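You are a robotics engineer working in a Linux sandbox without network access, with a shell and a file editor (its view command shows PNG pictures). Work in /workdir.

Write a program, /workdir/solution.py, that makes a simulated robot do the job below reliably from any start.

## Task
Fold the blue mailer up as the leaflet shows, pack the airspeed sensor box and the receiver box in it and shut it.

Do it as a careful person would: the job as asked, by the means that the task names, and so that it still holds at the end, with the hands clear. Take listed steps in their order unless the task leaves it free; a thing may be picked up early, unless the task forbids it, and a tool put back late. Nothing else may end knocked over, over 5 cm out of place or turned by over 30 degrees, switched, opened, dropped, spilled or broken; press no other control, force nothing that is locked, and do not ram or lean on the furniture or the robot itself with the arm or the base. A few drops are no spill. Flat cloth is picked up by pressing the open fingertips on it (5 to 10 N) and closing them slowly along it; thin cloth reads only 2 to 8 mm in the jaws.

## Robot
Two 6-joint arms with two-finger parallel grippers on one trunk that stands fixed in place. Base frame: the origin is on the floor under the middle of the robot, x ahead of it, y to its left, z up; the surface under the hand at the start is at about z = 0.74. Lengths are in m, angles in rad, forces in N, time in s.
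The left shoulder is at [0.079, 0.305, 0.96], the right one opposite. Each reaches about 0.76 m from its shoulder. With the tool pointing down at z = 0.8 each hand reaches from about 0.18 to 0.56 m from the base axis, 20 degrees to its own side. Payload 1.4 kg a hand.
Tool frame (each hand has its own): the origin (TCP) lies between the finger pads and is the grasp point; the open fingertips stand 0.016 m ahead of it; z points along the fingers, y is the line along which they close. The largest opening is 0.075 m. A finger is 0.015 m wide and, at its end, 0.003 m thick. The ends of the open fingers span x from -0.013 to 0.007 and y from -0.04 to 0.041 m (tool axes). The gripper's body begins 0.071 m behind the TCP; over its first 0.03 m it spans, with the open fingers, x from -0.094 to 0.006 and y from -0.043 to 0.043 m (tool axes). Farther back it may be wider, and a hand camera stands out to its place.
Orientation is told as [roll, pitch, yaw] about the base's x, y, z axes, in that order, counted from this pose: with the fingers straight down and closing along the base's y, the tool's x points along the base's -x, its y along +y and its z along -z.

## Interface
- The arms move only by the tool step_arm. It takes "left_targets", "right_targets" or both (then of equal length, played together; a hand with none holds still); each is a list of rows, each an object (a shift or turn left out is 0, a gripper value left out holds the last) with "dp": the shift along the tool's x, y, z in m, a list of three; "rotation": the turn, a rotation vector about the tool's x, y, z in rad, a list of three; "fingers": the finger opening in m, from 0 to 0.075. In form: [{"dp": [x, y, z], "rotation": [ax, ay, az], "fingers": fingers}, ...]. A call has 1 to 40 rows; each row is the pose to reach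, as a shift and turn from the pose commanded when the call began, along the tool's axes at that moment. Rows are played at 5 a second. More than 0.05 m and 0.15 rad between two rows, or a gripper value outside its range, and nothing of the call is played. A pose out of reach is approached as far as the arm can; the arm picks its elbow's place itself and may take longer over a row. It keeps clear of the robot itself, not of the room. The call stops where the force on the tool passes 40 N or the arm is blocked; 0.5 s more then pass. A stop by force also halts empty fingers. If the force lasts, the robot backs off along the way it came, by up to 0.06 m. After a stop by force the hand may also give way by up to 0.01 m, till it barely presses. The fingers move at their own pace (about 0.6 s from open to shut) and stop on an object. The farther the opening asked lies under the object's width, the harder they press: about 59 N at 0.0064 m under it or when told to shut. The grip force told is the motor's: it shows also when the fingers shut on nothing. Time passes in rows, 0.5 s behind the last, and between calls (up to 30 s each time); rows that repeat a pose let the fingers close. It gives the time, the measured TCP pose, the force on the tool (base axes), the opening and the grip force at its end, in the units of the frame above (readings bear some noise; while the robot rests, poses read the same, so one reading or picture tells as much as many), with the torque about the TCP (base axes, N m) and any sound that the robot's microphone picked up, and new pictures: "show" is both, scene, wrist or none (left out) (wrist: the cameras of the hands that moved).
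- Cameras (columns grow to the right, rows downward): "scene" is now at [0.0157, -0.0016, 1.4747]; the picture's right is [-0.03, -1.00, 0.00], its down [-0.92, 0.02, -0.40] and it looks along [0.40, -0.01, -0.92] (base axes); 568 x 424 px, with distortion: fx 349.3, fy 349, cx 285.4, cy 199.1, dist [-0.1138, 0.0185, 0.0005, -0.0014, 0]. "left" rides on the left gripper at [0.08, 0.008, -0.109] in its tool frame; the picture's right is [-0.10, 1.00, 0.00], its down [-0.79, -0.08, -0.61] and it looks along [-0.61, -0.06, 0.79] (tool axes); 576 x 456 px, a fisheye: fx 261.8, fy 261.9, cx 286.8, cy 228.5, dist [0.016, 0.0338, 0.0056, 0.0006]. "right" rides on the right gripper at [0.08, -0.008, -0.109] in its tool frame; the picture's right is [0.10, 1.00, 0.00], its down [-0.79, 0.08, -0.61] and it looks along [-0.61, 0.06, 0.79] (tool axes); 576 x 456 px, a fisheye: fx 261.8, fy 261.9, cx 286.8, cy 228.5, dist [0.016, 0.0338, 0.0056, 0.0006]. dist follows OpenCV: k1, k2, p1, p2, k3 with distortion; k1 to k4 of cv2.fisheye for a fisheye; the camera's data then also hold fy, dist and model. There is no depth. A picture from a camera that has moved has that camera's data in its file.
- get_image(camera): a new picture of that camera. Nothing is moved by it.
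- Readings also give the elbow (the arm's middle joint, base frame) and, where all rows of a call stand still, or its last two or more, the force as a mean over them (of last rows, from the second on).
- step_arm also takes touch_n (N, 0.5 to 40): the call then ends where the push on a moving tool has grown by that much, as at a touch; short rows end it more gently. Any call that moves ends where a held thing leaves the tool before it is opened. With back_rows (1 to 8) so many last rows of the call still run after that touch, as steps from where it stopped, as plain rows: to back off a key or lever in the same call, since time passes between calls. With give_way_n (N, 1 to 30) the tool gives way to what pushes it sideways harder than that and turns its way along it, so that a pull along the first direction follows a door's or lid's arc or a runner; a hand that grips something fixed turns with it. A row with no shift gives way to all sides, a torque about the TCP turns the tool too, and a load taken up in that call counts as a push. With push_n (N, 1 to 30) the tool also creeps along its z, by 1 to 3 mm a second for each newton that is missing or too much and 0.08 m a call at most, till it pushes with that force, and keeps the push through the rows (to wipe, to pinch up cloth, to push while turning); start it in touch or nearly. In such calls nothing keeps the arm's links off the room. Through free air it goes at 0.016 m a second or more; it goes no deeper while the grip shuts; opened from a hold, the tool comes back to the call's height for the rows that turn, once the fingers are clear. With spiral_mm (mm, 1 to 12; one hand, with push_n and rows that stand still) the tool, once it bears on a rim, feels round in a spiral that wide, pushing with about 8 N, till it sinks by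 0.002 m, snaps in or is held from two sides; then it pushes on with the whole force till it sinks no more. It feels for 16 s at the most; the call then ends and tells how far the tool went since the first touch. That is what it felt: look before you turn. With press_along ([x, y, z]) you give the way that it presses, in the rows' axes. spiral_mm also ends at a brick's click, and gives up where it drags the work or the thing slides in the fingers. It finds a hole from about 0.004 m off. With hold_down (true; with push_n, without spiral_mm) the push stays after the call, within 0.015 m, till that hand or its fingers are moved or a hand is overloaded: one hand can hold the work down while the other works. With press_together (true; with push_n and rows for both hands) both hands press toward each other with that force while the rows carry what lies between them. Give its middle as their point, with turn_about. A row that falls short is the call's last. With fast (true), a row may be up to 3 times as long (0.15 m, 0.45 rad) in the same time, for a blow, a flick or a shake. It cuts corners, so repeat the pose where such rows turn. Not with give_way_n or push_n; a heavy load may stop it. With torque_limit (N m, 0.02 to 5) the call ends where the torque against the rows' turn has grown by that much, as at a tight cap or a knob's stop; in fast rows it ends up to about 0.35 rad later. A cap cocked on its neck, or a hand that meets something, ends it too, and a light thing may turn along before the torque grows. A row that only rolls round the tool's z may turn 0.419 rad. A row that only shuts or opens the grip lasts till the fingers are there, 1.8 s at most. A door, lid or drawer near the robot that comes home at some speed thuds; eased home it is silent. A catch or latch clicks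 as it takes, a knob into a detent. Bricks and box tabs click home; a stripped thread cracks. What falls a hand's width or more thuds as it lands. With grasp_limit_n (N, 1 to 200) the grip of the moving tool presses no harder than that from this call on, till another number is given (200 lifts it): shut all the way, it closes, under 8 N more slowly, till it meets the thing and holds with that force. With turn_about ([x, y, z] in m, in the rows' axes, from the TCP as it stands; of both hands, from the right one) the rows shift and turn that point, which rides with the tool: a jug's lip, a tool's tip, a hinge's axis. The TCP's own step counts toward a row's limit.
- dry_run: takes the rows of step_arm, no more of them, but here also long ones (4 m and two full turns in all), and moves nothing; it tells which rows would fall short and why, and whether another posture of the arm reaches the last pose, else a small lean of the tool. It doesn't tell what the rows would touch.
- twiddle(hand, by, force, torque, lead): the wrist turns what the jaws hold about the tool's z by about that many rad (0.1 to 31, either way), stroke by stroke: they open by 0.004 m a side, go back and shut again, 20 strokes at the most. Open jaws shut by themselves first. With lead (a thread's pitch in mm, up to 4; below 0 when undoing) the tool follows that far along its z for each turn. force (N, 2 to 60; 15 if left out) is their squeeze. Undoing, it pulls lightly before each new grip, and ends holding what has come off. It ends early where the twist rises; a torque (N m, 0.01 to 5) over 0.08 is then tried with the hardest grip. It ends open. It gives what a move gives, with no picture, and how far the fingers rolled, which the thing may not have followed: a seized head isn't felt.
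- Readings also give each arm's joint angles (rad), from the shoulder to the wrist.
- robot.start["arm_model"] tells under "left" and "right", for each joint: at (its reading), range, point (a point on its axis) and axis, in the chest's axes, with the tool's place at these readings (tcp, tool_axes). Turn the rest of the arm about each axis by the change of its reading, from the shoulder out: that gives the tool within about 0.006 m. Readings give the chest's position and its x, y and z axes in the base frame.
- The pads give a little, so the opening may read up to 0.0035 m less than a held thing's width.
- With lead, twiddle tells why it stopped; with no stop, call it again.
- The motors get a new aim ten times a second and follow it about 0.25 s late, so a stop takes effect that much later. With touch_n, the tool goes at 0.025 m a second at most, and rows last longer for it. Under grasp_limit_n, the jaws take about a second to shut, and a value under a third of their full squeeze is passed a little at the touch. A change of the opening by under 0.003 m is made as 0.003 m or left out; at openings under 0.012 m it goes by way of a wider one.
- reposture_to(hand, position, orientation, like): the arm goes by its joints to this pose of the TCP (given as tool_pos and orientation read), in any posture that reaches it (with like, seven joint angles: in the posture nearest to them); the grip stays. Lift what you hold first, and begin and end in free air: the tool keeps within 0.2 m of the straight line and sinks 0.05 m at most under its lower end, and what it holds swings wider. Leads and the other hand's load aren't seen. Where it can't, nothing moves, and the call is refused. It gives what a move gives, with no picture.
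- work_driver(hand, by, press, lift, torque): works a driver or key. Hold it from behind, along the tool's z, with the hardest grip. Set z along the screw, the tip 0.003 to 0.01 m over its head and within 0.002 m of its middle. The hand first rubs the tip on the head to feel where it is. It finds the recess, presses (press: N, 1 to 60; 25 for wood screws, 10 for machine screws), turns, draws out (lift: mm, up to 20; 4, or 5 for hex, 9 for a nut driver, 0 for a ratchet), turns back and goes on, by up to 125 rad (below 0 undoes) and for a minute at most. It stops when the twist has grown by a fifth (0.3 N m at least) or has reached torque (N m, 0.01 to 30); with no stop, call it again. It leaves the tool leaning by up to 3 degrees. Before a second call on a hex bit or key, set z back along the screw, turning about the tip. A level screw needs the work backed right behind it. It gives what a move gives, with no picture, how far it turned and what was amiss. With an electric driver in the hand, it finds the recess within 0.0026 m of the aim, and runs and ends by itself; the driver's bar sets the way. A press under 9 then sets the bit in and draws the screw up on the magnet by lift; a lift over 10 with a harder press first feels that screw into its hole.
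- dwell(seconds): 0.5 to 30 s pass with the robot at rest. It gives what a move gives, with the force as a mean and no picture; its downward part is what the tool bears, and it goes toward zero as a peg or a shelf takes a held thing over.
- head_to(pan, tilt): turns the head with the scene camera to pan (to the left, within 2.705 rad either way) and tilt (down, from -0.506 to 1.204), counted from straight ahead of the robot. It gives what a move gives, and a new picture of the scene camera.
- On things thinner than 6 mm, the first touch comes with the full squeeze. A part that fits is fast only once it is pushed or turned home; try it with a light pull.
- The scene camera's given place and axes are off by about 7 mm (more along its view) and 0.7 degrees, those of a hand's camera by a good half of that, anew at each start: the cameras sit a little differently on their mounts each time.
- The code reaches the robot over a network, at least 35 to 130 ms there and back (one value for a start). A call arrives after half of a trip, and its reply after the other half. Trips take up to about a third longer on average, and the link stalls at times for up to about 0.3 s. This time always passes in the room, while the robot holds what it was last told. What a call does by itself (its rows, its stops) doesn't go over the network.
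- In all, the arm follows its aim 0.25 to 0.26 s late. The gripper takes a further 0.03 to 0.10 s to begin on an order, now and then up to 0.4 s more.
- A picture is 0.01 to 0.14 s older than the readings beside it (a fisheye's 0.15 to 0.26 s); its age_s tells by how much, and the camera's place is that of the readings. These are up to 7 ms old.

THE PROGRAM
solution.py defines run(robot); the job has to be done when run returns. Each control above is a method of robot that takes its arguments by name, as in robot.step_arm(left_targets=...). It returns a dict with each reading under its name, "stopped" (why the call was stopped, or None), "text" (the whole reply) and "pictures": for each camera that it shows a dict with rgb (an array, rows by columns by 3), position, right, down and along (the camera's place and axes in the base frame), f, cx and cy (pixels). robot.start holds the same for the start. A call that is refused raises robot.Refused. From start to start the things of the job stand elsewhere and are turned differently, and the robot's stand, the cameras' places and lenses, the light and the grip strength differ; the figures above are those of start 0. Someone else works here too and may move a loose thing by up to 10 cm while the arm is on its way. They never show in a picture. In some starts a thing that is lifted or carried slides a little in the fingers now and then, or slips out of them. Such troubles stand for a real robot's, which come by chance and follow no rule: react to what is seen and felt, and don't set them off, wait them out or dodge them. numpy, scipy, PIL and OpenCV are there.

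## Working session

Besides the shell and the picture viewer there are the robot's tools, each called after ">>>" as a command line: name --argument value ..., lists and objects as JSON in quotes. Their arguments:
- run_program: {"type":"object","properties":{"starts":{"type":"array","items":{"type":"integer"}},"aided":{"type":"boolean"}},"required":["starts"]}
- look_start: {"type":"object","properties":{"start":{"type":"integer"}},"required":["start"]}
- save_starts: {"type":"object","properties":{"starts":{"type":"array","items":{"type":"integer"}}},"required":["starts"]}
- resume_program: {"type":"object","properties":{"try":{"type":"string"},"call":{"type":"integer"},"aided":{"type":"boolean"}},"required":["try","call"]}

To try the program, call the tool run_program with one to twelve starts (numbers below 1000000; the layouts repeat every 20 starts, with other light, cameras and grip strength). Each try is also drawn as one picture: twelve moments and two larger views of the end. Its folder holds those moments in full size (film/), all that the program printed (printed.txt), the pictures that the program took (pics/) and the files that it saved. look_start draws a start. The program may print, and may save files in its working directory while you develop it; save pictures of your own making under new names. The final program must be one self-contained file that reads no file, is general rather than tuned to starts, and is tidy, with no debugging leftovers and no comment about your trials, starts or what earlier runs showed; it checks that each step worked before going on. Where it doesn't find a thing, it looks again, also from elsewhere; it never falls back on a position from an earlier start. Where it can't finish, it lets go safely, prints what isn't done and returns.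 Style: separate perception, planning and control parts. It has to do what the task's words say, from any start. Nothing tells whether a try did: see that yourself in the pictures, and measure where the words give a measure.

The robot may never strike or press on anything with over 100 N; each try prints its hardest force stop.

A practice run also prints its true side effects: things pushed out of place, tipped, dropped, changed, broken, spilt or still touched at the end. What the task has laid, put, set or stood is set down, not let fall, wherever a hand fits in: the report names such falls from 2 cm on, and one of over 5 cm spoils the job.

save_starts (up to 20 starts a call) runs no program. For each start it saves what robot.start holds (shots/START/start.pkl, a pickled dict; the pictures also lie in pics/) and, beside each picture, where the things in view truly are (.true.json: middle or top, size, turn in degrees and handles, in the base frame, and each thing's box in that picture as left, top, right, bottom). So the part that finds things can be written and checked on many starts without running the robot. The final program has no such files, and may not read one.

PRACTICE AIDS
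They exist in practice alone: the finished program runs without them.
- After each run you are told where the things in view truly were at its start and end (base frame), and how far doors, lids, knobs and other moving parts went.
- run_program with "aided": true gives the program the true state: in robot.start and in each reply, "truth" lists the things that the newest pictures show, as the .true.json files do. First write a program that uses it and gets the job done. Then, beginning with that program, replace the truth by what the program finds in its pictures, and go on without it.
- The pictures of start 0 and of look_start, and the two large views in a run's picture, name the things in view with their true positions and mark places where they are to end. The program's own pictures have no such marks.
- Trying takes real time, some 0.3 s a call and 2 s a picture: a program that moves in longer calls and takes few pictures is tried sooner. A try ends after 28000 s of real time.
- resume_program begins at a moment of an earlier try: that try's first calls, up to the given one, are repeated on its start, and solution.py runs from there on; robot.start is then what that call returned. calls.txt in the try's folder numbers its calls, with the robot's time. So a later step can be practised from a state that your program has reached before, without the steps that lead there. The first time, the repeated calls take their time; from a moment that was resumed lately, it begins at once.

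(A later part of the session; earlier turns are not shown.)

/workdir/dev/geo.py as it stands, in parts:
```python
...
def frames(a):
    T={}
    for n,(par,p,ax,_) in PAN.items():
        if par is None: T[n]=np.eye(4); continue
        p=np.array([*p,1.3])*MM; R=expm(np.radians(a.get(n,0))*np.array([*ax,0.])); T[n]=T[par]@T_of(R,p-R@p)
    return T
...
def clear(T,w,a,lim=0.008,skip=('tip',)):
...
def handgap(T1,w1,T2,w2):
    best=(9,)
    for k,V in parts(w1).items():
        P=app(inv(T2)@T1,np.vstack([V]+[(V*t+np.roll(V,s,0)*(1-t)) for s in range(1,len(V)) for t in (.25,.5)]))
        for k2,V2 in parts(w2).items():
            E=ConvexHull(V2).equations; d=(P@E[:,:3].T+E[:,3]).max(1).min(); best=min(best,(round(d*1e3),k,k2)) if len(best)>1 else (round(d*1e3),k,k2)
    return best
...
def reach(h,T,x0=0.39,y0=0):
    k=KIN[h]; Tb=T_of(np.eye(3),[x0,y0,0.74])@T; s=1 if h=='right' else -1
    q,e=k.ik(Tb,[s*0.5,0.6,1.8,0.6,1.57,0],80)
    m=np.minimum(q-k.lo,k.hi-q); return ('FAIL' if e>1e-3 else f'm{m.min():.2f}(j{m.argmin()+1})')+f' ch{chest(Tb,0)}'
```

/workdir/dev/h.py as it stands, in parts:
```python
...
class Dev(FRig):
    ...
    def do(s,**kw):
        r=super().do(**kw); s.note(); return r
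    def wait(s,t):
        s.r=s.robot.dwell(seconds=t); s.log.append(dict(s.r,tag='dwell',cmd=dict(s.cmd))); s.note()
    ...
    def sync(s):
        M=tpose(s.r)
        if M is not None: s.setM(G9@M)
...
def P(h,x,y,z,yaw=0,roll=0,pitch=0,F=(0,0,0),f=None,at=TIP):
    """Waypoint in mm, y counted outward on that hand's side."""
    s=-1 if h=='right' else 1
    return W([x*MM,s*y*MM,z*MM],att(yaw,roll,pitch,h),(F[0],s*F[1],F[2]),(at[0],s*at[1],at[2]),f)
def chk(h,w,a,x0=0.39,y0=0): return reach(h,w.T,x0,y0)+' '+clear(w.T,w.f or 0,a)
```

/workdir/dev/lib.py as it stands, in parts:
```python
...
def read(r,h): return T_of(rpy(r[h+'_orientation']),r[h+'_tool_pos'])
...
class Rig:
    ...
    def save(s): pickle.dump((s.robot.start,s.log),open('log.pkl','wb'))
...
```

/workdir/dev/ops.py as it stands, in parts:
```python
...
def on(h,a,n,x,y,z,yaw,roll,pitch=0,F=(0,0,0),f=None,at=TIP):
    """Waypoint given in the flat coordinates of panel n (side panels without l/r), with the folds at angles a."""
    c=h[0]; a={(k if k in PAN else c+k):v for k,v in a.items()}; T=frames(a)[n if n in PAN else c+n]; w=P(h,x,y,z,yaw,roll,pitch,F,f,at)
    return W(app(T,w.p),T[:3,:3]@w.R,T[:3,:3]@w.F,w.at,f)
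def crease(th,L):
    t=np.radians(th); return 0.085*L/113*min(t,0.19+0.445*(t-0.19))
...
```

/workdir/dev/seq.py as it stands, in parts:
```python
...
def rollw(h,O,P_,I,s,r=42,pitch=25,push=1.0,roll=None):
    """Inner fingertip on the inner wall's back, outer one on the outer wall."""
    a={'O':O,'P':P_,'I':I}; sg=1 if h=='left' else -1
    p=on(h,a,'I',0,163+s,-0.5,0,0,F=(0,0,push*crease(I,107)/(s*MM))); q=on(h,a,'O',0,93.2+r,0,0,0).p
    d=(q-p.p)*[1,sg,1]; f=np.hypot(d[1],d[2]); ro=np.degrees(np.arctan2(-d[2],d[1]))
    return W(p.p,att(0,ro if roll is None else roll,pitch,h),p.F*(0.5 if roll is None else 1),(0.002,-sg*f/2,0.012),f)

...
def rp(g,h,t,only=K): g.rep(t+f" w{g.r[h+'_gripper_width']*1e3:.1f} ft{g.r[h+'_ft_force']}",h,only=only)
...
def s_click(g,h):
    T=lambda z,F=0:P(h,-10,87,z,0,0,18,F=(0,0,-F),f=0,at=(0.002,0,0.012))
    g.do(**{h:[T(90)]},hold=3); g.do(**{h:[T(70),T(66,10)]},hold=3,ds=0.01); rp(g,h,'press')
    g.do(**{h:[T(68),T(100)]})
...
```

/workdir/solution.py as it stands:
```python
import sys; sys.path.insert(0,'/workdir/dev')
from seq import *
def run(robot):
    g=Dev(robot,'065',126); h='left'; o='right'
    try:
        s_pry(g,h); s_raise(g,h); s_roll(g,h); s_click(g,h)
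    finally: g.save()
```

```bash
cd /workdir; cat >> dev/seq.py <<'E'
def flapw(h,O,P_,I,roll,pitch,f=0,s=45,push=1.0):
    p=on(h,{'O':O,'P':P_,'I':I},'I',0,163+s,-1,0,0,F=(0,0,push))
    return W(p.p,att(0,roll,pitch,h),p.F,(0.002,(f/2+0.001)*(1 if h=='right' else -1),0.012),f)
RAISE=((20,9,12,52,15,0),(42,9,14,56,24,0),(64,9,14,56,30,0.03),(86,10,14,54,30,0.06),(88,32,14,50,30,0.072))
ROLL=((88,55,16,45),(88,68,32,45),(88,72,55,44),(88,74,78,43))
def s_raise(g,h):
    S=lambda y,z,F=0:P(h,0,y,z,0,52,15,F=(0,0,F),f=0,at=(0.003,0.002,0.012))
    g.do(**{h:[S(250,45),S(246,8)]}); g.do(**{h:[S(240,1,-2),S(214,1,-2),S(207,10),flapw(h,*RAISE[0])]},ds=0.012)
    g.do(**{h:[flapw(h,*A) for A in RAISE[1:]]}); rp(g,h,'up',kk(h))
def kk(h): return [h[0]+n for n in 'OPI']+['B','F',h[0]+'BE',h[0]+'FE']
def inw(h,y,z,Fo,Fu,f=0.034,roll=0,pitch=25):
    return P(h,0,y,z,0,roll,pitch,F=(0,Fo,Fu),f=f,at=(0.002,-f/2,0.012))
def s_roll(g,h):
    k=kk(h)
    for A in ROLL:
        g.do(**{h:[rollw(h,*A,r=np.interp(A[2],[30,80],[42,26]),push=1.5,pitch=27)]}); rp(g,h,str(A),k)
    g.do(**{h:[inw(h,76,24,4,0)]}); rp(g,h,'4',k)
    g.do(**{h:[inw(h,82,26,7,2),inw(h,85,27,9,4)]},hold=4); rp(g,h,'9',k)
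    g.do(**{h:[inw(h,85,27,9,4)]},hold=4); rp(g,h,'9',k)
    g.do(**{h:[inw(h,85,25,6,0),inw(h,85,22,5,-6)]},hold=4); rp(g,h,'down',k)
    g.do(**{h:[inw(h,85,22,2,-1),inw(h,76,26,0,0),inw(h,76,95,0,0)]}); rp(g,h,'off',k)
E
python - <<'E'
import sys; sys.path.insert(0,'dev')
from seq import *
h='left'; hw=P('right',5,42,2.6,90,-10,22,f=0)
def c(w,O,P_,I): print(O,P_,I,(w.p*1e3).round(),round(w.f*1e3),reach(h,w.T,0.41),clear(w.T,w.f,{'F':88,'B':88,'lBE':90,'lFE':90,'lO':O,'lP':P_,'lI':I},0.012,skip=('tip','fin')),handgap(w.T,w.f,hw.T,0))
for A in RAISE: c(flapw(h,*A),*A[:3])
for A in ROLL: c(rollw(h,*A,r=np.interp(A[2],[30,80],[42,26]),pitch=27),*A[:3])
c(inw(h,76,24,0,0),90,80,85); c(inw(h,85,24,0,0),90,80,100)
E
python dev/mock.py
```

```text
20 9 12 [  0. 194.  54.] 0 m0.63(j5) ch101  (143, 'tip-', 'body')
42 9 14 [  0. 165.  89.] 0 m0.65(j5) ch88  (125, 'tip+', 'root+')
64 9 14 [  0. 127. 109.] 30 m0.58(j3) ch81  (97, 'tip-', 'root+')
86 10 14 [  0.  84. 114.] 60 m0.59(j3) ch81  (58, 'tip-', 'root+')
88 32 14 [  0.  62. 104.] 72 m0.62(j3) ch81  (35, 'tip-', 'root+')
88 55 16 [ 0. 49. 86.] 64 m0.72(j3) ch84 root-/lW:8 (25, 'fin-', 'root+')
88 68 32 [ 0. 44. 63.] 55 m0.90(j3) ch84 root+/lW:1 root-/lW:2 root-/L:2 root-/T:3 body/lW:9 (19, 'fin-', 'root+')
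88 72 55 [ 0. 52. 43.] 44 m1.00(j3) ch84 root+/lW:1 root-/L:2 root-/lW:8 body/lW:9 body/L:9 (16, 'root-', 'root+')
88 74 78 [ 0. 66. 30.] 30 m1.04(j3) ch84 root+/lW:1 root-/L:2 root-/lW:6 root+/lP:6 root+/lO:7 (20, 'body', 'root+')
90 80 85 [ 0. 76. 24.] 34 m1.09(j3) ch87 root+/lW:-1 root-/L:-1 root-/lW:5 body/lW:6 body/L:6 (24, 'body', 'root+')
90 80 100 [ 0. 85. 24.] 34 m1.06(j3) ch87 root-/lW:-2 root-/L:-2 root+/lW:-2 root-/lI:3 root-/lP:3 (32, 'root-', 'root+')
mock ok 21 calls 509 s
```

```bash
cd /workdir; python - <<'E'
s=open('dev/seq.py').read()
s=s.replace("p=on(h,{'O':O,'P':P_,'I':I},'I',0,163+s,-1,0,0,F=(0,0,push))","p=on(h,{'O':O,'P':P_,'I':I},'I',np.interp(O,[20,80],[0,-9]),163+s,-1,0,0,F=(0,0,push))")
s=s.replace("p=on(h,a,'I',0,163+s,-0.5,0,0,F=(0,0,push*crease(I,107)/(s*MM)))","p=on(h,a,'I',-9,163+s,-0.5,0,0,F=(0,0,push*0.075/(s*MM)))")
s=s.replace("return P(h,0,y,z,0,roll,pitch,F=(0,Fo,Fu)","return P(h,-9,y,z,0,roll,pitch,F=(0,Fo,Fu)").replace("f=0.034,roll=0,pitch=25","f=0.034,roll=0,pitch=27")
open('dev/seq.py','w').write(s)
E
cat > solution.py <<'E'
import sys; sys.path.insert(0,'/workdir/dev')
from seq import *
def run(robot):
    g=Dev(robot,'067',132); h='left'; o='right'
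    try:
        s_raise(g,h); s_roll(g,h); s_click(g,h)
    finally: g.save()
E
python dev/mock.py
```

```text
mock ok 15 calls 509 s
```

>>> resume_program --try "067_start9" --call 132 --aided true

```text
start 9: the program ran to its end; ended at 511 s after 15 calls; force stops 0; side effects: spares is still touched; picture: runs/068_start9/film.png
truly, at the start (base frame, m): blue mailer middle [0.315, -0.036, 0.741], turned -68.0 degrees; airspeed sensor box middle [0.467, 0.218, 0.749], turned -48.0 degrees; blue mailer inside top [0.319, -0.035, 0.743], turned -68.0 degrees; receiver box middle [0.572, -0.236, 0.749], turned -75.0 degrees; carbon tube middle [0.367, 0.462, 0.759], turned 0.0 degrees; spruce stringer middle [0.367, 0.422, 0.758], turned 0.0 degrees; leading edge strip middle [0.367, 0.375, 0.765], turned 0.0 degrees; battery pack middle [0.357, -0.465, 0.75], turned -86.0 degrees; strip holder middle [0.367, 0.38, 0.75], turned -90.0 degrees; trailing edge strip middle [0.367, 0.312, 0.76], turned 0.0 degrees; clamp bar middle [0.337, -0.615, 0.746], turned -90.0 degrees; autopilot middle [0.462, -0.465, 0.748], turned -180.0 degrees; satellite antenna middle [0.552, -0.465, 0.773], turned -90.0 degrees; peg strip middle [0.337, -0.765, 0.749], turned -90.0 degrees; blue mailer right inner wall middle [0.387, -0.217, 0.741], turned to 0.0 degrees (shut 90.0, open 0.0); antenna holder middle [0.552, -0.465, 0.75], turned -90.0 degrees
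truly, at the end (base frame, m): blue mailer middle [0.411, 0.002, 0.741], turned -89.0 degrees; airspeed sensor box middle [0.49, 0.224, 0.749], turned -59.0 degrees; blue mailer right inner wall middle [0.412, -0.084, 0.775], turned to 98.4 degrees (shut 90.0, open 0.0); blue mailer right outer wall middle [0.412, -0.091, 0.773], turned to 89.6 degrees (shut 90.0, open 0.0); blue mailer left inner wall middle [0.409, 0.126, 0.811], turned to 78.0 degrees (shut 90.0, open 0.0); blue mailer right wall top middle [0.412, -0.088, 0.805], turned to 80.9 degrees (shut 90.0, open 0.0); blue mailer back wall middle [0.468, 0.003, 0.773], turned to 88.5 degrees (shut 90.0, open 0.0); blue mailer left lid wing middle [0.47, 0.108, 0.86], turned to 0.1 degrees (shut 90.0, open 0.0); blue mailer left front ear middle [0.377, 0.092, 0.772], turned to 89.1 degrees (shut 90.0, open 0.0); blue mailer front wall middle [0.354, 0.001, 0.773], turned to 89.1 degrees (shut 90.0, open 0.0); blue mailer left wall top middle [0.409, 0.146, 0.785], turned to 14.3 degrees (shut 90.0, open 0.0); blue mailer left back ear middle [0.442, 0.093, 0.772], turned to 89.1 degrees (shut 90.0, open 0.0); blue mailer left outer wall middle [0.409, 0.12, 0.762], turned to 40.2 degrees (shut 90.0, open 0.0); blue mailer lid middle [0.472, 0.003, 0.859], turned to -1.5 degrees (shut 90.0, open 0.0); blue mailer right lid wing middle [0.472, -0.102, 0.86], turned to 1.7 degrees (shut 90.0, open 0.0); blue mailer tuck flap middle [0.476, 0.003, 0.942], turned to 0.0 degrees (shut 90.0, open 0.0)
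truly, parts that move: blue mailer right inner wall turns from 90 (shut) to 0 (open) degrees: 0 at the start, 0 to 98.4 on the way, 98.4 at the end; blue mailer right outer wall turns from 90 (shut) to 0 (open) degrees: 89.6 at the start, 89.6 to 89.6 on the way, 89.6 at the end; blue mailer left wall top turns from 90 (shut) to 0 (open) degrees: -0.1 at the start, -0.1 to 33.2 on the way, 14.3 at the end; blue mailer left inner wall turns from 90 (shut) to 0 (open) degrees: 0.1 at the start, 0.1 to 136.5 on the way, 78 at the end; blue mailer right wall top turns from 90 (shut) to 0 (open) degrees: 80.9 at the start, 80.9 to 80.9 on the way, 80.9 at the end; blue mailer left outer wall turns from 90 (shut) to 0 (open) degrees: 0 at the start, 0 to 90.6 on the way, 40.2 at the end; blue mailer back wall turns from 90 (shut) to 0 (open) degrees: 88.4 at the start, 88.4 to 88.5 on the way, 88.5 at the end; blue mailer front wall turns from 90 (shut) to 0 (open) degrees: 88.9 at the start, 88.9 to 89.1 on the way, 89.1 at the end
135 up w72.4 ft[-1.3, 0.8, 0.9] err [ 0.4 -3.1  5.4] B=88 F=89 lBE=98 lFE=100 lI=33 lO=91 lP=12 box 0,0,0.0
136 (88, 55, 16, 45) w64.4 ft[-1.8, 1.7, 1.3] err [2.8 1.9 3.3] B=88 F=89 lBE=100 lFE=100 lI=51 lO=91 lP=18 box 0,0,0.0
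137 (88, 68, 32, 45) w54.7 ft[-0.7, 1.1, 2.0] err [3.3 0.8 2.9] B=88 F=89 lBE=98 lFE=100 lI=82 lO=90 lP=19 box 0,0,0.0
138 (88, 72, 55, 44) w44.6 ft[-1.1, 0.4, 1.4] err [3.5 0.  3.4] B=88 F=89 lBE=98 lFE=100 lI=107 lO=90 lP=18 box 0,0,0.0
139 (88, 74, 78, 43) w29.9 ft[-0.7, -0.1, 1.5] err [4.1 0.8 4.9] B=88 F=89 lBE=91 lFE=92 lI=131 lO=89 lP=16 box 0,0,0.0
140 4 w34.2 ft[-1.9, -2.5, 0.9] err [ 4.3 -2.   4.5] B=88 F=89 lBE=90 lFE=90 lI=136 lO=90 lP=21 box 0,0,0.0
141 9 w34.2 ft[-0.8, -7.5, -1.4] err [ 5.5 -3.   5. ] B=88 F=89 lBE=90 lFE=90 lI=135 lO=90 lP=25 box 1,2,-0.4
142 9 w34.2 ft[0.3, -6.4, -0.9] err [ 5.5 -2.7  5. ] B=88 F=89 lBE=90 lFE=90 lI=134 lO=90 lP=26 box 1,2,-0.4
143 down w34.2 ft[0.2, -4.1, 2.6] err [ 3.4 -2.9  1.7] B=88 F=89 lBE=90 lFE=90 lI=131 lO=90 lP=33 box 1,2,-0.4
144 off w33.8 ft[-0.9, -0.3, -0.2] err [-1.   1.8 -2.1] B=88 F=89 lBE=89 lFE=89 lI=78 lO=52 lP=14 box 1,2,-0.4
146 press w0.0 ft[2.2, -0.9, 2.9] err [  0.3   6.6 -12.5] B=88 F=89 L=-1.5 lBE=89 lFE=89 lI=78 lO=39 lP=14 rI=98 rO=90 rP=81 box 1,2,-0.4
```

```bash
cd /workdir; cat >> dev/seq.py <<'E'
RAISE=((20,9,12,52,15,0,40),(42,9,14,56,24,0,32),(64,9,14,58,28,0.02,24),(84,12,14,58,28,0.04,18))
ROLL=((88,45,16,16),(88,78,22,18),(88,84,45,24),(88,86,66,30))
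def s_roll(g,h):
    k=kk(h)
    for A in ROLL:
        g.do(**{h:[rollw(h,*A,r=np.interp(A[2],[20,66],[40,32]),push=2,pitch=27)]}); rp(g,h,str(A),k)
    g.do(**{h:[inw(h,77,34,5,0)]}); rp(g,h,'5',k)
    g.do(**{h:[inw(h,82,38,9,3),inw(h,85,40,11,5)]},hold=4); rp(g,h,'11',k)
    g.do(**{h:[inw(h,85,40,11,5)]},hold=4); rp(g,h,'11',k)
    g.do(**{h:[inw(h,85,38,7,0),inw(h,85,35,6,-7)]},hold=4); rp(g,h,'down',k)
    g.do(**{h:[inw(h,85,35,2,-1),inw(h,76,38,0,0),inw(h,76,95,0,0)]}); rp(g,h,'off',k)
E
python dev/mock.py
```

```text
mock ok 15 calls 509 s
```

>>> resume_program --try "067_start9" --call 132 --aided true

```text
start 9: the program ran to its end; ended at 511 s after 15 calls; force stops 0; side effects: spares is still touched; picture: runs/069_start9/film.png
truly, at the start (base frame, m): blue mailer middle [0.315, -0.036, 0.741], turned -68.0 degrees; airspeed sensor box middle [0.467, 0.218, 0.749], turned -48.0 degrees; blue mailer inside top [0.319, -0.035, 0.743], turned -68.0 degrees; receiver box middle [0.572, -0.236, 0.749], turned -75.0 degrees; carbon tube middle [0.367, 0.462, 0.759], turned 0.0 degrees; spruce stringer middle [0.367, 0.422, 0.758], turned 0.0 degrees; leading edge strip middle [0.367, 0.375, 0.765], turned 0.0 degrees; battery pack middle [0.357, -0.465, 0.75], turned -86.0 degrees; strip holder middle [0.367, 0.38, 0.75], turned -90.0 degrees; trailing edge strip middle [0.367, 0.312, 0.76], turned 0.0 degrees; clamp bar middle [0.337, -0.615, 0.746], turned -90.0 degrees; autopilot middle [0.462, -0.465, 0.748], turned -180.0 degrees; satellite antenna middle [0.552, -0.465, 0.773], turned -90.0 degrees; peg strip middle [0.337, -0.765, 0.749], turned -90.0 degrees; blue mailer right inner wall middle [0.387, -0.217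, 0.741], turned to 0.0 degrees (shut 90.0, open 0.0); antenna holder middle [0.552, -0.465, 0.75], turned -90.0 degrees
truly, at the end (base frame, m): blue mailer middle [0.411, 0.004, 0.741], turned -90.0 degrees; airspeed sensor box middle [0.49, 0.224, 0.749], turned -59.0 degrees; blue mailer inside top [0.415, 0.004, 0.743], turned -90.0 degrees; blue mailer right inner wall middle [0.411, -0.082, 0.775], turned to 98.4 degrees (shut 90.0, open 0.0); blue mailer right outer wall middle [0.411, -0.089, 0.773], turned to 89.6 degrees (shut 90.0, open 0.0); blue mailer right back ear middle [0.444, -0.086, 0.772], turned to 89.5 degrees (shut 90.0, open 0.0); blue mailer left inner wall middle [0.411, 0.126, 0.811], turned to 35.5 degrees (shut 90.0, open 0.0); blue mailer right wall top middle [0.411, -0.086, 0.805], turned to 80.9 degrees (shut 90.0, open 0.0); blue mailer back wall middle [0.469, 0.004, 0.773], turned to 88.4 degrees (shut 90.0, open 0.0); blue mailer left front ear middle [0.379, 0.097, 0.772], turned to 84.0 degrees (shut 90.0, open 0.0); blue mailer front wall middle [0.354, 0.004, 0.773], turned to 88.9 degrees (shut 90.0, open 0.0); blue mailer left lid wing middle [0.472, 0.11, 0.86], turned to 0.1 degrees (shut 90.0, open 0.0); blue mailer left wall top middle [0.411, 0.146, 0.784], turned to 56.0 degrees (shut 90.0, open 0.0); blue mailer left back ear middle [0.443, 0.095, 0.772], turned to 89.2 degrees (shut 90.0, open 0.0); blue mailer left outer wall middle [0.411, 0.122, 0.761], turned to 38.7 degrees (shut 90.0, open 0.0); blue mailer lid middle [0.472, 0.004, 0.859], turned to -1.4 degrees (shut 90.0, open 0.0)
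truly, parts that move: blue mailer right inner wall turns from 90 (shut) to 0 (open) degrees: 0 at the start, 0 to 98.4 on the way, 98.4 at the end; blue mailer right outer wall turns from 90 (shut) to 0 (open) degrees: 89.6 at the start, 89.6 to 89.6 on the way, 89.6 at the end; blue mailer right back ear turns from 90 (shut) to 0 (open) degrees: 89.5 at the start, 89.5 to 89.5 on the way, 89.5 at the end; blue mailer right wall top turns from 90 (shut) to 0 (open) degrees: 80.9 at the start, 80.9 to 80.9 on the way, 80.9 at the end; blue mailer back wall turns from 90 (shut) to 0 (open) degrees: 88.4 at the start, 88.4 to 88.4 on the way, 88.4 at the end; blue mailer front wall turns from 90 (shut) to 0 (open) degrees: 88.9 at the start, 88.9 to 88.9 on the way, 88.9 at the end; blue mailer left inner wall turns from 90 (shut) to 0 (open) degrees: 15 at the start, 15 to 63.8 on the way, 35.5 at the end; blue mailer left wall top turns from 90 (shut) to 0 (open) degrees: 0.6 at the start, 0.6 to 98.3 on the way, 56 at the end
135 up w39.6 ft[-0.9, 0.6, 1.3] err [ 2.4 -1.3  6.3] B=88 F=89 lBE=98 lFE=100 lI=27 lO=84 lP=9.0 box 0,0,0.0
136 (88, 45, 16, 16) w43.2 ft[-3.2, 7.4, 6.9] err [ 0.9  2.3 -0.4] B=88 F=89 lBE=99 lFE=100 lI=40 lO=91 lP=19 box 0,0,0.0
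137 (88, 78, 22, 18) w34.6 ft[-0.7, 1.6, 3.4] err [ 2.9  4.5 -1.8] B=88 F=89 lBE=99 lFE=100 lI=37 lO=91 lP=70 box 0,0,0.0
138 (88, 84, 45, 24) w32.4 ft[-0.2, -0.4, 1.6] err [ 3.2  4.6 -1. ] B=88 F=89 lBE=93 lFE=93 lI=33 lO=89 lP=96 box 0,-0,0.0
139 (88, 86, 66, 30) w23.0 ft[-0.6, -0.2, 2.8] err [3.6 3.5 3.9] B=88 F=89 lBE=90 lFE=90 lI=52 lO=89 lP=98 box 0,-0,0.0
140 5 w33.8 ft[-1.6, -2.4, 2.7] err [3.9 2.5 4.7] B=88 F=89 lBE=90 lFE=90 lI=62 lO=89 lP=98 box 0,-0,0.0
141 11 w34.2 ft[-0.4, -8.7, -0.6] err [7.7 4.7 5.7] B=88 F=89 lBE=89 lFE=89 lI=64 lO=89 lP=97 box 1,4,-1.3
142 11 w34.2 ft[0.4, -7.9, 0.2] err [7.7 4.8 5.7] B=88 F=89 lBE=89 lFE=89 lI=64 lO=89 lP=97 box 1,4,-1.3
143 down w34.2 ft[0.3, -4.7, 5.2] err [4.2 0.6 1.8] B=88 F=89 lBE=89 lFE=89 lI=64 lO=89 lP=98 box 1,4,-1.3
144 off w33.8 ft[-0.7, -0.1, -0.2] err [-1.2  1.4 -2.5] B=88 F=89 lBE=89 lFE=89 lI=36 lO=50 lP=57 box 1,4,-1.3
146 press w0.0 ft[-0.3, -0.5, 0.8] err [-13.5   6.6 -17.3] B=88 F=89 L=-1.4 lBE=89 lFE=84 lI=36 lO=38 lP=56 rBE=90 rI=98 rO=90 rP=81 box 2,5,-1.3
```

```bash
cd /workdir; cat >> dev/seq.py <<'E'
def sq(h,z,f,y=90,F=0,pitch=27,roll=0): return P(h,-9,y,z,0,roll,pitch,F=(0,0,-F),f=f,at=(0.002,0,0.012))
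E
cat > solution.py <<'E'
import sys; sys.path.insert(0,'/workdir/dev')
from seq import *
def run(robot):
    g=Dev(robot,'069',139); h='left'; o='right'; k=kk(h)
    try:
        g.do(left=[sq(h,30,0.028,y=83,F=2),sq(h,16,0.032,y=81,F=4)],hold=2); rp(g,h,'deep',k)
        g.do(left=[sq(h,22,0.0,y=84,F=-2)],hold=5,grasp_limit_n=200); rp(g,h,'shut',k)
        for i in range(8):
            w=g.r[h+'_gripper_width']
            if w<0.0105: break
            g.do(**{h:[sq(h,22,0.0,y=94.5-w*500,F=-3)]},hold=10); rp(g,h,'more %.0f'%g.r[h+'_finger_force'],k)
        g.do(**{h:[sq(h,22,0.0,F=6)]},hold=5,grasp_limit_n=5); rp(g,h,'5N',k)
        g.do(**{h:[sq(h,18,0.0,F=12)]},hold=10,ds=0.003); rp(g,h,'wipe',k)
        g.do(**{h:[sq(h,24,0.03)]},hold=3,grasp_limit_n=200); g.do(**{h:[sq(h,95,0.03)]}); rp(g,h,'open',k)
        s_click(g,h)
    finally: g.save()
E
python dev/mock.py
```

```text
mock ok 17 calls 536 s
```

>>> resume_program --try "069_start9" --call 139 --aided true

```text
start 9: the program ran to its end; ended at 515 s after 9 calls; force stops 0; side effects: spares is still touched; spares flap is still touched; picture: runs/070_start9/film.png
truly, at the start (base frame, m): blue mailer middle [0.315, -0.036, 0.741], turned -68.0 degrees; airspeed sensor box middle [0.467, 0.218, 0.749], turned -48.0 degrees; blue mailer inside top [0.319, -0.035, 0.743], turned -68.0 degrees; receiver box middle [0.572, -0.236, 0.749], turned -75.0 degrees; carbon tube middle [0.367, 0.462, 0.759], turned 0.0 degrees; spruce stringer middle [0.367, 0.422, 0.758], turned 0.0 degrees; leading edge strip middle [0.367, 0.375, 0.765], turned 0.0 degrees; battery pack middle [0.357, -0.465, 0.75], turned -86.0 degrees; strip holder middle [0.367, 0.38, 0.75], turned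 -90.0 degrees; trailing edge strip middle [0.367, 0.312, 0.76], turned 0.0 degrees; clamp bar middle [0.337, -0.615, 0.746], turned -90.0 degrees; autopilot middle [0.462, -0.465, 0.748], turned -180.0 degrees; satellite antenna middle [0.552, -0.465, 0.773], turned -90.0 degrees; peg strip middle [0.337, -0.765, 0.749], turned -90.0 degrees; blue mailer right inner wall middle [0.387, -0.217, 0.741], turned to 0.0 degrees (shut 90.0, open 0.0); antenna holder middle [0.552, -0.465, 0.75], turned -90.0 degrees
truly, at the end (base frame, m): blue mailer middle [0.41, -0.001, 0.741], turned -89.0 degrees; airspeed sensor box middle [0.49, 0.224, 0.749], turned -59.0 degrees; blue mailer inside top [0.414, -0.001, 0.743], turned -89.0 degrees; blue mailer right inner wall middle [0.412, -0.087, 0.775], turned to 98.4 degrees (shut 90.0, open 0.0); blue mailer right outer wall middle [0.412, -0.094, 0.773], turned to 89.6 degrees (shut 90.0, open 0.0); blue mailer left wall top middle [0.408, 0.089, 0.805], turned to 82.3 degrees (shut 90.0, open 0.0); blue mailer right back ear middle [0.444, -0.09, 0.772], turned to 89.5 degrees (shut 90.0, open 0.0); blue mailer right wall top middle [0.412, -0.091, 0.805], turned to 80.9 degrees (shut 90.0, open 0.0); blue mailer back wall middle [0.467, 0.001, 0.773], turned to 88.6 degrees (shut 90.0, open 0.0); blue mailer left lid wing middle [0.469, 0.106, 0.86], turned to 0.1 degrees (shut 90.0, open 0.0); blue mailer left inner wall middle [0.408, 0.086, 0.774], turned to 97.0 degrees (shut 90.0, open 0.0); blue mailer front wall middle [0.353, -0.002, 0.773], turned to 89.3 degrees (shut 90.0, open 0.0); blue mailer left outer wall middle [0.408, 0.093, 0.773], turned to 89.6 degrees (shut 90.0, open 0.0); blue mailer left front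 ear middle [0.376, 0.089, 0.772], turned to 89.5 degrees (shut 90.0, open 0.0); blue mailer left back ear middle [0.44, 0.09, 0.772], turned to 89.5 degrees (shut 90.0, open 0.0); blue mailer lid middle [0.471, 0.001, 0.859], turned to -1.6 degrees (shut 90.0, open 0.0)
truly, parts that move: blue mailer right inner wall turns from 90 (shut) to 0 (open) degrees: 0 at the start, 0 to 98.4 on the way, 98.4 at the end; blue mailer right outer wall turns from 90 (shut) to 0 (open) degrees: 89.6 at the start, 89.6 to 89.6 on the way, 89.6 at the end; blue mailer right back ear turns from 90 (shut) to 0 (open) degrees: 89.5 at the start, 89.5 to 89.5 on the way, 89.5 at the end; blue mailer right wall top turns from 90 (shut) to 0 (open) degrees: 80.9 at the start, 80.9 to 80.9 on the way, 80.9 at the end; blue mailer back wall turns from 90 (shut) to 0 (open) degrees: 88.4 at the start, 88.4 to 88.6 on the way, 88.6 at the end; blue mailer front wall turns from 90 (shut) to 0 (open) degrees: 88.9 at the start, 88.9 to 89.3 on the way, 89.3 at the end; blue mailer left inner wall turns from 90 (shut) to 0 (open) degrees: 15 at the start, 15 to 109.6 on the way, 97 at the end; blue mailer left wall top turns from 90 (shut) to 0 (open) degrees: 0.6 at the start, 0.6 to 98.2 on the way, 82.3 at the end
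140 deep w32.4 ft[-0.1, -1.1, 0.5] err [-1.6 -1.6 -3.4] B=88 F=89 lBE=90 lFE=90 lI=60 lO=89 lP=98 box 0,-0,0.0
141 shut w8.6 ft[1.3, 0.8, -4.2] err [-0.7  5.2 -6.7] B=88 F=89 lBE=90 lFE=90 lI=110 lO=90 lP=70 box 0,-1,-0.1
142 5N w9.4 ft[2.8, -2.3, -0.5] err [-1.1  1.  -8.3] B=88 F=89 lBE=90 lFE=90 lI=109 lO=90 lP=71 box 0,-0,0.0
!! 4  ['heard: click, click']
143 wipe w9.4 ft[1.3, -0.3, 6.0] err [-2.7  0.9 -6.7] B=88 F=89 lBE=90 lFE=90 lI=100 lO=90 lP=80 box 0,-0,0.0
145 open w29.9 ft[-0.4, 0.5, 0.0] err [-1.5  2.2 -3.6] B=88 F=89 lBE=90 lFE=90 lI=98 lO=90 lP=81 box 0,-0,0.0
147 press w0.0 ft[0.6, 0.2, 9.9] err [-2.8 -0.3 -0.2] B=89 F=89 L=-1.5 lBE=90 lFE=90 lI=97 lO=90 lP=82 rBE=90 rI=98 rO=90 rP=81 box 0,-0,0.0
```

```bash
cd /workdir
cat >> dev/seq.py <<'E'
def wgw(h,a,e,yaw,roll=68,pitch=5,r=42,x=184,gap=0,push=1.0):
    p=on(h,{**a,'W':e},'W',x,82+r,-gap,0,0,F=(0,0,push*0.075/(r*MM)))
    return W(p.p,att(yaw,roll,pitch,h),p.F,(-0.0025+np.interp(e,[50,120],[0.0055,-0.0055]),0,0.012),0)
WING=((0,12),(20,12),(45,5),(70,-5),(92,-15),(115,-24),(135,-30),(152,-33),(168,-35))
E
cat > solution.py <<'E'
import sys; sys.path.insert(0,'/workdir/dev')
from seq import *
def run(robot):
    g=Dev(robot,'070',147); h='left'; o='right'; k=('B','L','T','lW','rW'); a={'B':88.5,'L':-1}
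    try:
        g.sync(); w=wgw(h,a,0,12,gap=14,push=0)
        g.do(left=[P(h,-20,150,120,0,30,15),P(h,10,190,130,10,60,5),W(w.p+[0,0.05,0],w.R,at=w.at),w])
        for e,y in WING[1:]:
            g.do(left=[wgw(h,a,e,y)]); rp(g,h,str(e),k)
        g.wait(15); rp(g,h,'held',k)
        g.do(left=[wgw(h,a,135,-30,push=.5),wgw(h,a,105,-20,push=0.2),wgw(h,a,80,-10,push=0),P(h,-10,150,130,0,60,5)],show='both'); rp(g,h,'off',k)
    finally: g.save()
E
python dev/mock.py; python - <<'E'
import sys; sys.path.insert(0,'dev')
from seq import *
h='left'; a={'B':88.5,'L':-1,'F':89}; hw=P('right',5,42,2.6,90,-10,22,f=0)
for c in 'lr': a.update({c+'O':90,c+'P':82,c+'I':98,c+'BE':90,c+'FE':90})
for e,y in WING:
    w=wgw(h,a,e,y); print(e,(w.p*1e3).round(),chk(h,w,{**a,'lW':e},0.41),handgap(w.T,0,hw.T,0))
E
```

```text
mock ok 11 calls 542 s
0 [ 62. 124. 129.] m0.32(j4) ch209 fin-/lW:-0 fin+/lW:-0 (96, 'tip+', 'root+')
20 [ 48. 122. 129.] m0.35(j5) ch194 fin-/lW:3 fin+/lW:3 (95, 'tip+', 'root+')
45 [ 32. 113. 130.] m0.35(j5) ch163 fin-/lW:4 fin+/lW:5 (89, 'tip+', 'root+')
70 [ 22.  98. 131.] m0.43(j5) ch129 fin-/lW:4 fin+/lW:5 (76, 'tip+', 'root+')
92 [ 19.  82. 131.] m0.58(j5) ch107 fin-/lW:5 fin+/lW:6 (60, 'tip+', 'root+')
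115 [ 22.  65. 131.] m0.68(j3) ch96 fin-/lW:7 fin+/lW:8 (43, 'tip+', 'root+')
135 [ 30.  53. 130.] m0.65(j3) ch99 fin-/lW:7 fin+/lW:8 (29, 'tip+', 'root-')
152 [ 40.  46. 130.] m0.66(j3) ch107 fin+/lW:5 fin-/lW:5 (21, 'tip+', 'root-')
168 [ 51.  41. 129.] m0.67(j4) ch117 fin-/lW:2 fin+/lW:3 fin-/L:5 fin+/L:6 (21, 'tip+', 'body')
```

>>> resume_program --try "070_start9" --call 147 --aided true

```text
start 9: the program ran to its end; ended at 543 s after 11 calls; force stops 0; side effects: spares is still touched; spares flap is still touched; picture: runs/071_start9/film.png
truly, at the start (base frame, m): blue mailer middle [0.315, -0.036, 0.741], turned -68.0 degrees; airspeed sensor box middle [0.467, 0.218, 0.749], turned -48.0 degrees; blue mailer inside top [0.319, -0.035, 0.743], turned -68.0 degrees; receiver box middle [0.572, -0.236, 0.749], turned -75.0 degrees; carbon tube middle [0.367, 0.462, 0.759], turned 0.0 degrees; spruce stringer middle [0.367, 0.422, 0.758], turned 0.0 degrees; leading edge strip middle [0.367, 0.375, 0.765], turned 0.0 degrees; battery pack middle [0.357, -0.465, 0.75], turned -86.0 degrees; strip holder middle [0.367, 0.38, 0.75], turned -90.0 degrees; trailing edge strip middle [0.367, 0.312, 0.76], turned 0.0 degrees; clamp bar middle [0.337, -0.615, 0.746], turned -90.0 degrees; autopilot middle [0.462, -0.465, 0.748], turned -180.0 degrees; satellite antenna middle [0.552, -0.465, 0.773], turned -90.0 degrees; peg strip middle [0.337, -0.765, 0.749], turned -90.0 degrees; blue mailer right inner wall middle [0.387, -0.217, 0.741], turned to 0.0 degrees (shut 90.0, open 0.0); antenna holder middle [0.552, -0.465, 0.75], turned -90.0 degrees
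truly, at the end (base frame, m): blue mailer middle [0.41, -0.001, 0.741], turned -89.0 degrees; airspeed sensor box middle [0.49, 0.224, 0.749], turned -59.0 degrees; blue mailer inside top [0.414, -0.001, 0.743], turned -89.0 degrees; blue mailer right inner wall middle [0.412, -0.087, 0.775], turned to 98.4 degrees (shut 90.0, open 0.0); blue mailer right outer wall middle [0.412, -0.094, 0.773], turned to 89.6 degrees (shut 90.0, open 0.0); blue mailer right back ear middle [0.444, -0.09, 0.772], turned to 89.5 degrees (shut 90.0, open 0.0); blue mailer right wall top middle [0.412, -0.091, 0.805], turned to 80.9 degrees (shut 90.0, open 0.0); blue mailer back wall middle [0.467, 0.001, 0.773], turned to 88.9 degrees (shut 90.0, open 0.0); blue mailer front wall middle [0.353, -0.002, 0.773], turned to 89.4 degrees (shut 90.0, open 0.0); blue mailer left lid wing middle [0.446, 0.078, 0.861], turned to 99.8 degrees (shut 90.0, open 0.0); blue mailer left wall top middle [0.408, 0.09, 0.805], turned to 82.3 degrees (shut 90.0, open 0.0); blue mailer lid middle [0.471, 0.001, 0.859], turned to -1.6 degrees (shut 90.0, open 0.0); blue mailer left outer wall middle [0.408, 0.093, 0.773], turned to 89.6 degrees (shut 90.0, open 0.0); blue mailer right lid wing middle [0.472, -0.104, 0.86], turned to 1.7 degrees (shut 90.0, open 0.0); blue mailer left inner wall middle [0.408, 0.086, 0.774], turned to 97.0 degrees (shut 90.0, open 0.0); blue mailer left back ear middle [0.44, 0.09, 0.772], turned to 89.5 degrees (shut 90.0, open 0.0)
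truly, parts that move: blue mailer right inner wall turns from 90 (shut) to 0 (open) degrees: 0 at the start, 0 to 98.4 on the way, 98.4 at the end; blue mailer left wall top turns from 90 (shut) to 0 (open) degrees: 98.2 at the start, 70.5 to 98.2 on the way, 82.3 at the end; blue mailer left outer wall turns from 90 (shut) to 0 (open) degrees: 88.9 at the start, 88.9 to 90.3 on the way, 89.6 at the end; blue mailer left inner wall turns from 90 (shut) to 0 (open) degrees: 52.4 at the start, 52.4 to 109.6 on the way, 97 at the end; blue mailer left front ear turns from 90 (shut) to 0 (open) degrees: 90 at the start, 89.5 to 90 on the way, 89.5 at the end; blue mailer right outer wall turns from 90 (shut) to 0 (open) degrees: 89.6 at the start, 89.6 to 89.6 on the way, 89.6 at the end; blue mailer right wall top turns from 90 (shut) to 0 (open) degrees: 80.9 at the start, 80.9 to 80.9 on the way, 80.9 at the end; blue mailer back wall turns from 90 (shut) to 0 (open) degrees: 88.4 at the start, 88.4 to 89.3 on the way, 88.9 at the end
149 20 w0.0 ft[3.9, 1.1, 0.0] err [ 3.8 -1.5 -2.7] B=89 L=-2.0 T=-2.7 lW=20 rW=1.7 box 0,0,0.0
150 45 w0.0 ft[1.9, 2.4, -0.7] err [ 3.1  1.9 -2. ] B=89 L=-2.0 T=-2.7 lW=48 rW=1.7 box 0,0,0.0
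151 70 w0.0 ft[2.8, 2.0, -1.5] err [-3.  -1.1 -1.1] B=89 L=-2.1 T=-2.5 lW=82 rW=1.7 box 0,0,0.0
152 92 w0.0 ft[0.1, 1.1, -0.7] err [-1.7 -1.1 -0.6] B=89 L=-2.2 T=-2.0 lW=102 rW=1.7 box 0,0,0.0
153 115 w0.0 ft[0.5, 1.9, -0.3] err [-1.2 -0.7 -0.9] B=89 L=-2.3 T=-1.5 lW=122 rW=1.7 box 0,0,0.0
154 135 w0.0 ft[-0.3, 0.9, -0.2] err [ 0.4 -0.8  1. ] B=89 L=-3.5 T=-1.5 lW=140 rW=1.7 box 0,0,0.0
155 152 w0.0 ft[-1.5, 1.7, -0.3] err [0.6 0.8 1.2] B=89 L=-4.2 T=-1.5 lW=152 rW=1.7 box 0,0,0.0
156 168 w0.0 ft[-1.5, 0.0, 0.4] err [1.3 0.9 2.6] B=89 L=-4.7 T=-1.5 lW=166 rW=1.7 box 0,0,0.0
157 held w0.0 ft[-1.7, 0.3, 1.1] err [1.7 0.6 2.9] B=89 L=-4.7 T=-1.5 lW=166 rW=1.7 box 0,0,0.0
158 off w0.0 ft[-0.8, -1.6, 1.0] err [0.2 0.6 0.8] B=89 L=-1.6 T=-1.5 lW=100 rW=1.7 box 0,0,0.0
```

```bash
cd /workdir
cat >> dev/seq.py <<'E'
BOX={'B':89,'L':-1,'F':89}
for c_ in 'lr': BOX.update({c_+'O':90,c_+'P':82,c_+'I':98,c_+'BE':90,c_+'FE':90})
def tkw(h,T,p,fam=1,L=-3,r=42,y=55,f=0,push=1.0):
    """Pinch on the tuck; the hand lies in its plane, p degrees outward from its tip."""
    a={'B':89,'L':L,'T':T}; s=1 if h=='left' else -1
    R=frames(a)['T'][:3,:3]@Ry(90)@att(90*fam,0,p*fam,h)
    w=on(h,a,'T',229.2+r,y,1.3,0,0,F=(0,0,0)); return W(w.p,R,w.F,(0,0,0.004),f)
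E
python - <<'E'
import sys; sys.path.insert(0,'dev')
from seq import *
h='right'
for fam in (1,-1):
  for p in (10,30,50,70):
    print(fam,p,[ (T,reach(h,tkw(h,T,p,fam).T,0.41)) for T in (0,45,75,100,130)],'|',clear(tkw(h,0,p,fam).T,0.02,BOX,skip=('tip','fin')))
E
```

```text
1 10 [(0, 'FAIL ch302'), (45, 'm1.07(j6) ch201'), (75, 'm0.69(j3) ch83'), (100, 'm-0.29(j4) ch0'), (130, 'm-0.93(j4) ch88')] | 
1 30 [(0, 'm0.14(j4) ch297'), (45, 'm0.95(j6) ch199'), (75, 'm0.49(j3) ch85'), (100, 'm-0.39(j4) ch0'), (130, 'm-0.93(j4) ch87')] | 
1 50 [(0, 'm0.52(j4) ch289'), (45, 'm0.82(j3) ch199'), (75, 'm0.42(j3) ch89'), (100, 'm-0.40(j4) ch30'), (130, 'm-0.88(j4) ch95')] | 
1 70 [(0, 'm0.37(j5) ch279'), (45, 'm0.56(j5) ch200'), (75, 'm0.32(j4) ch125'), (100, 'm-0.28(j4) ch98'), (130, 'm-0.69(j4) ch133')] | 
-1 10 [(0, 'm0.00(j4) ch295'), (45, 'm0.08(j6) ch203'), (75, 'm0.27(j6) ch86'), (100, 'm-0.46(j4) ch0'), (130, 'm-1.07(j4) ch88')] | 
-1 30 [(0, 'm0.17(j6) ch278'), (45, 'm0.20(j6) ch205'), (75, 'm0.35(j6) ch87'), (100, 'm-0.40(j4) ch33'), (130, 'm-0.95(j4) ch93')] | 
-1 50 [(0, 'm0.18(j6) ch266'), (45, 'm0.24(j6) ch209'), (75, 'm0.38(j6) ch123'), (100, 'm-0.24(j4) ch97'), (130, 'm-0.76(j4) ch130')] | 
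-1 70 [(0, 'm0.02(j6) ch261'), (45, 'm0.19(j6) ch221'), (75, 'm0.37(j6) ch134'), (100, 'm-0.03(j4) ch117'), (130, 'm-0.46(j4) ch142')] | root-/rW:6
```

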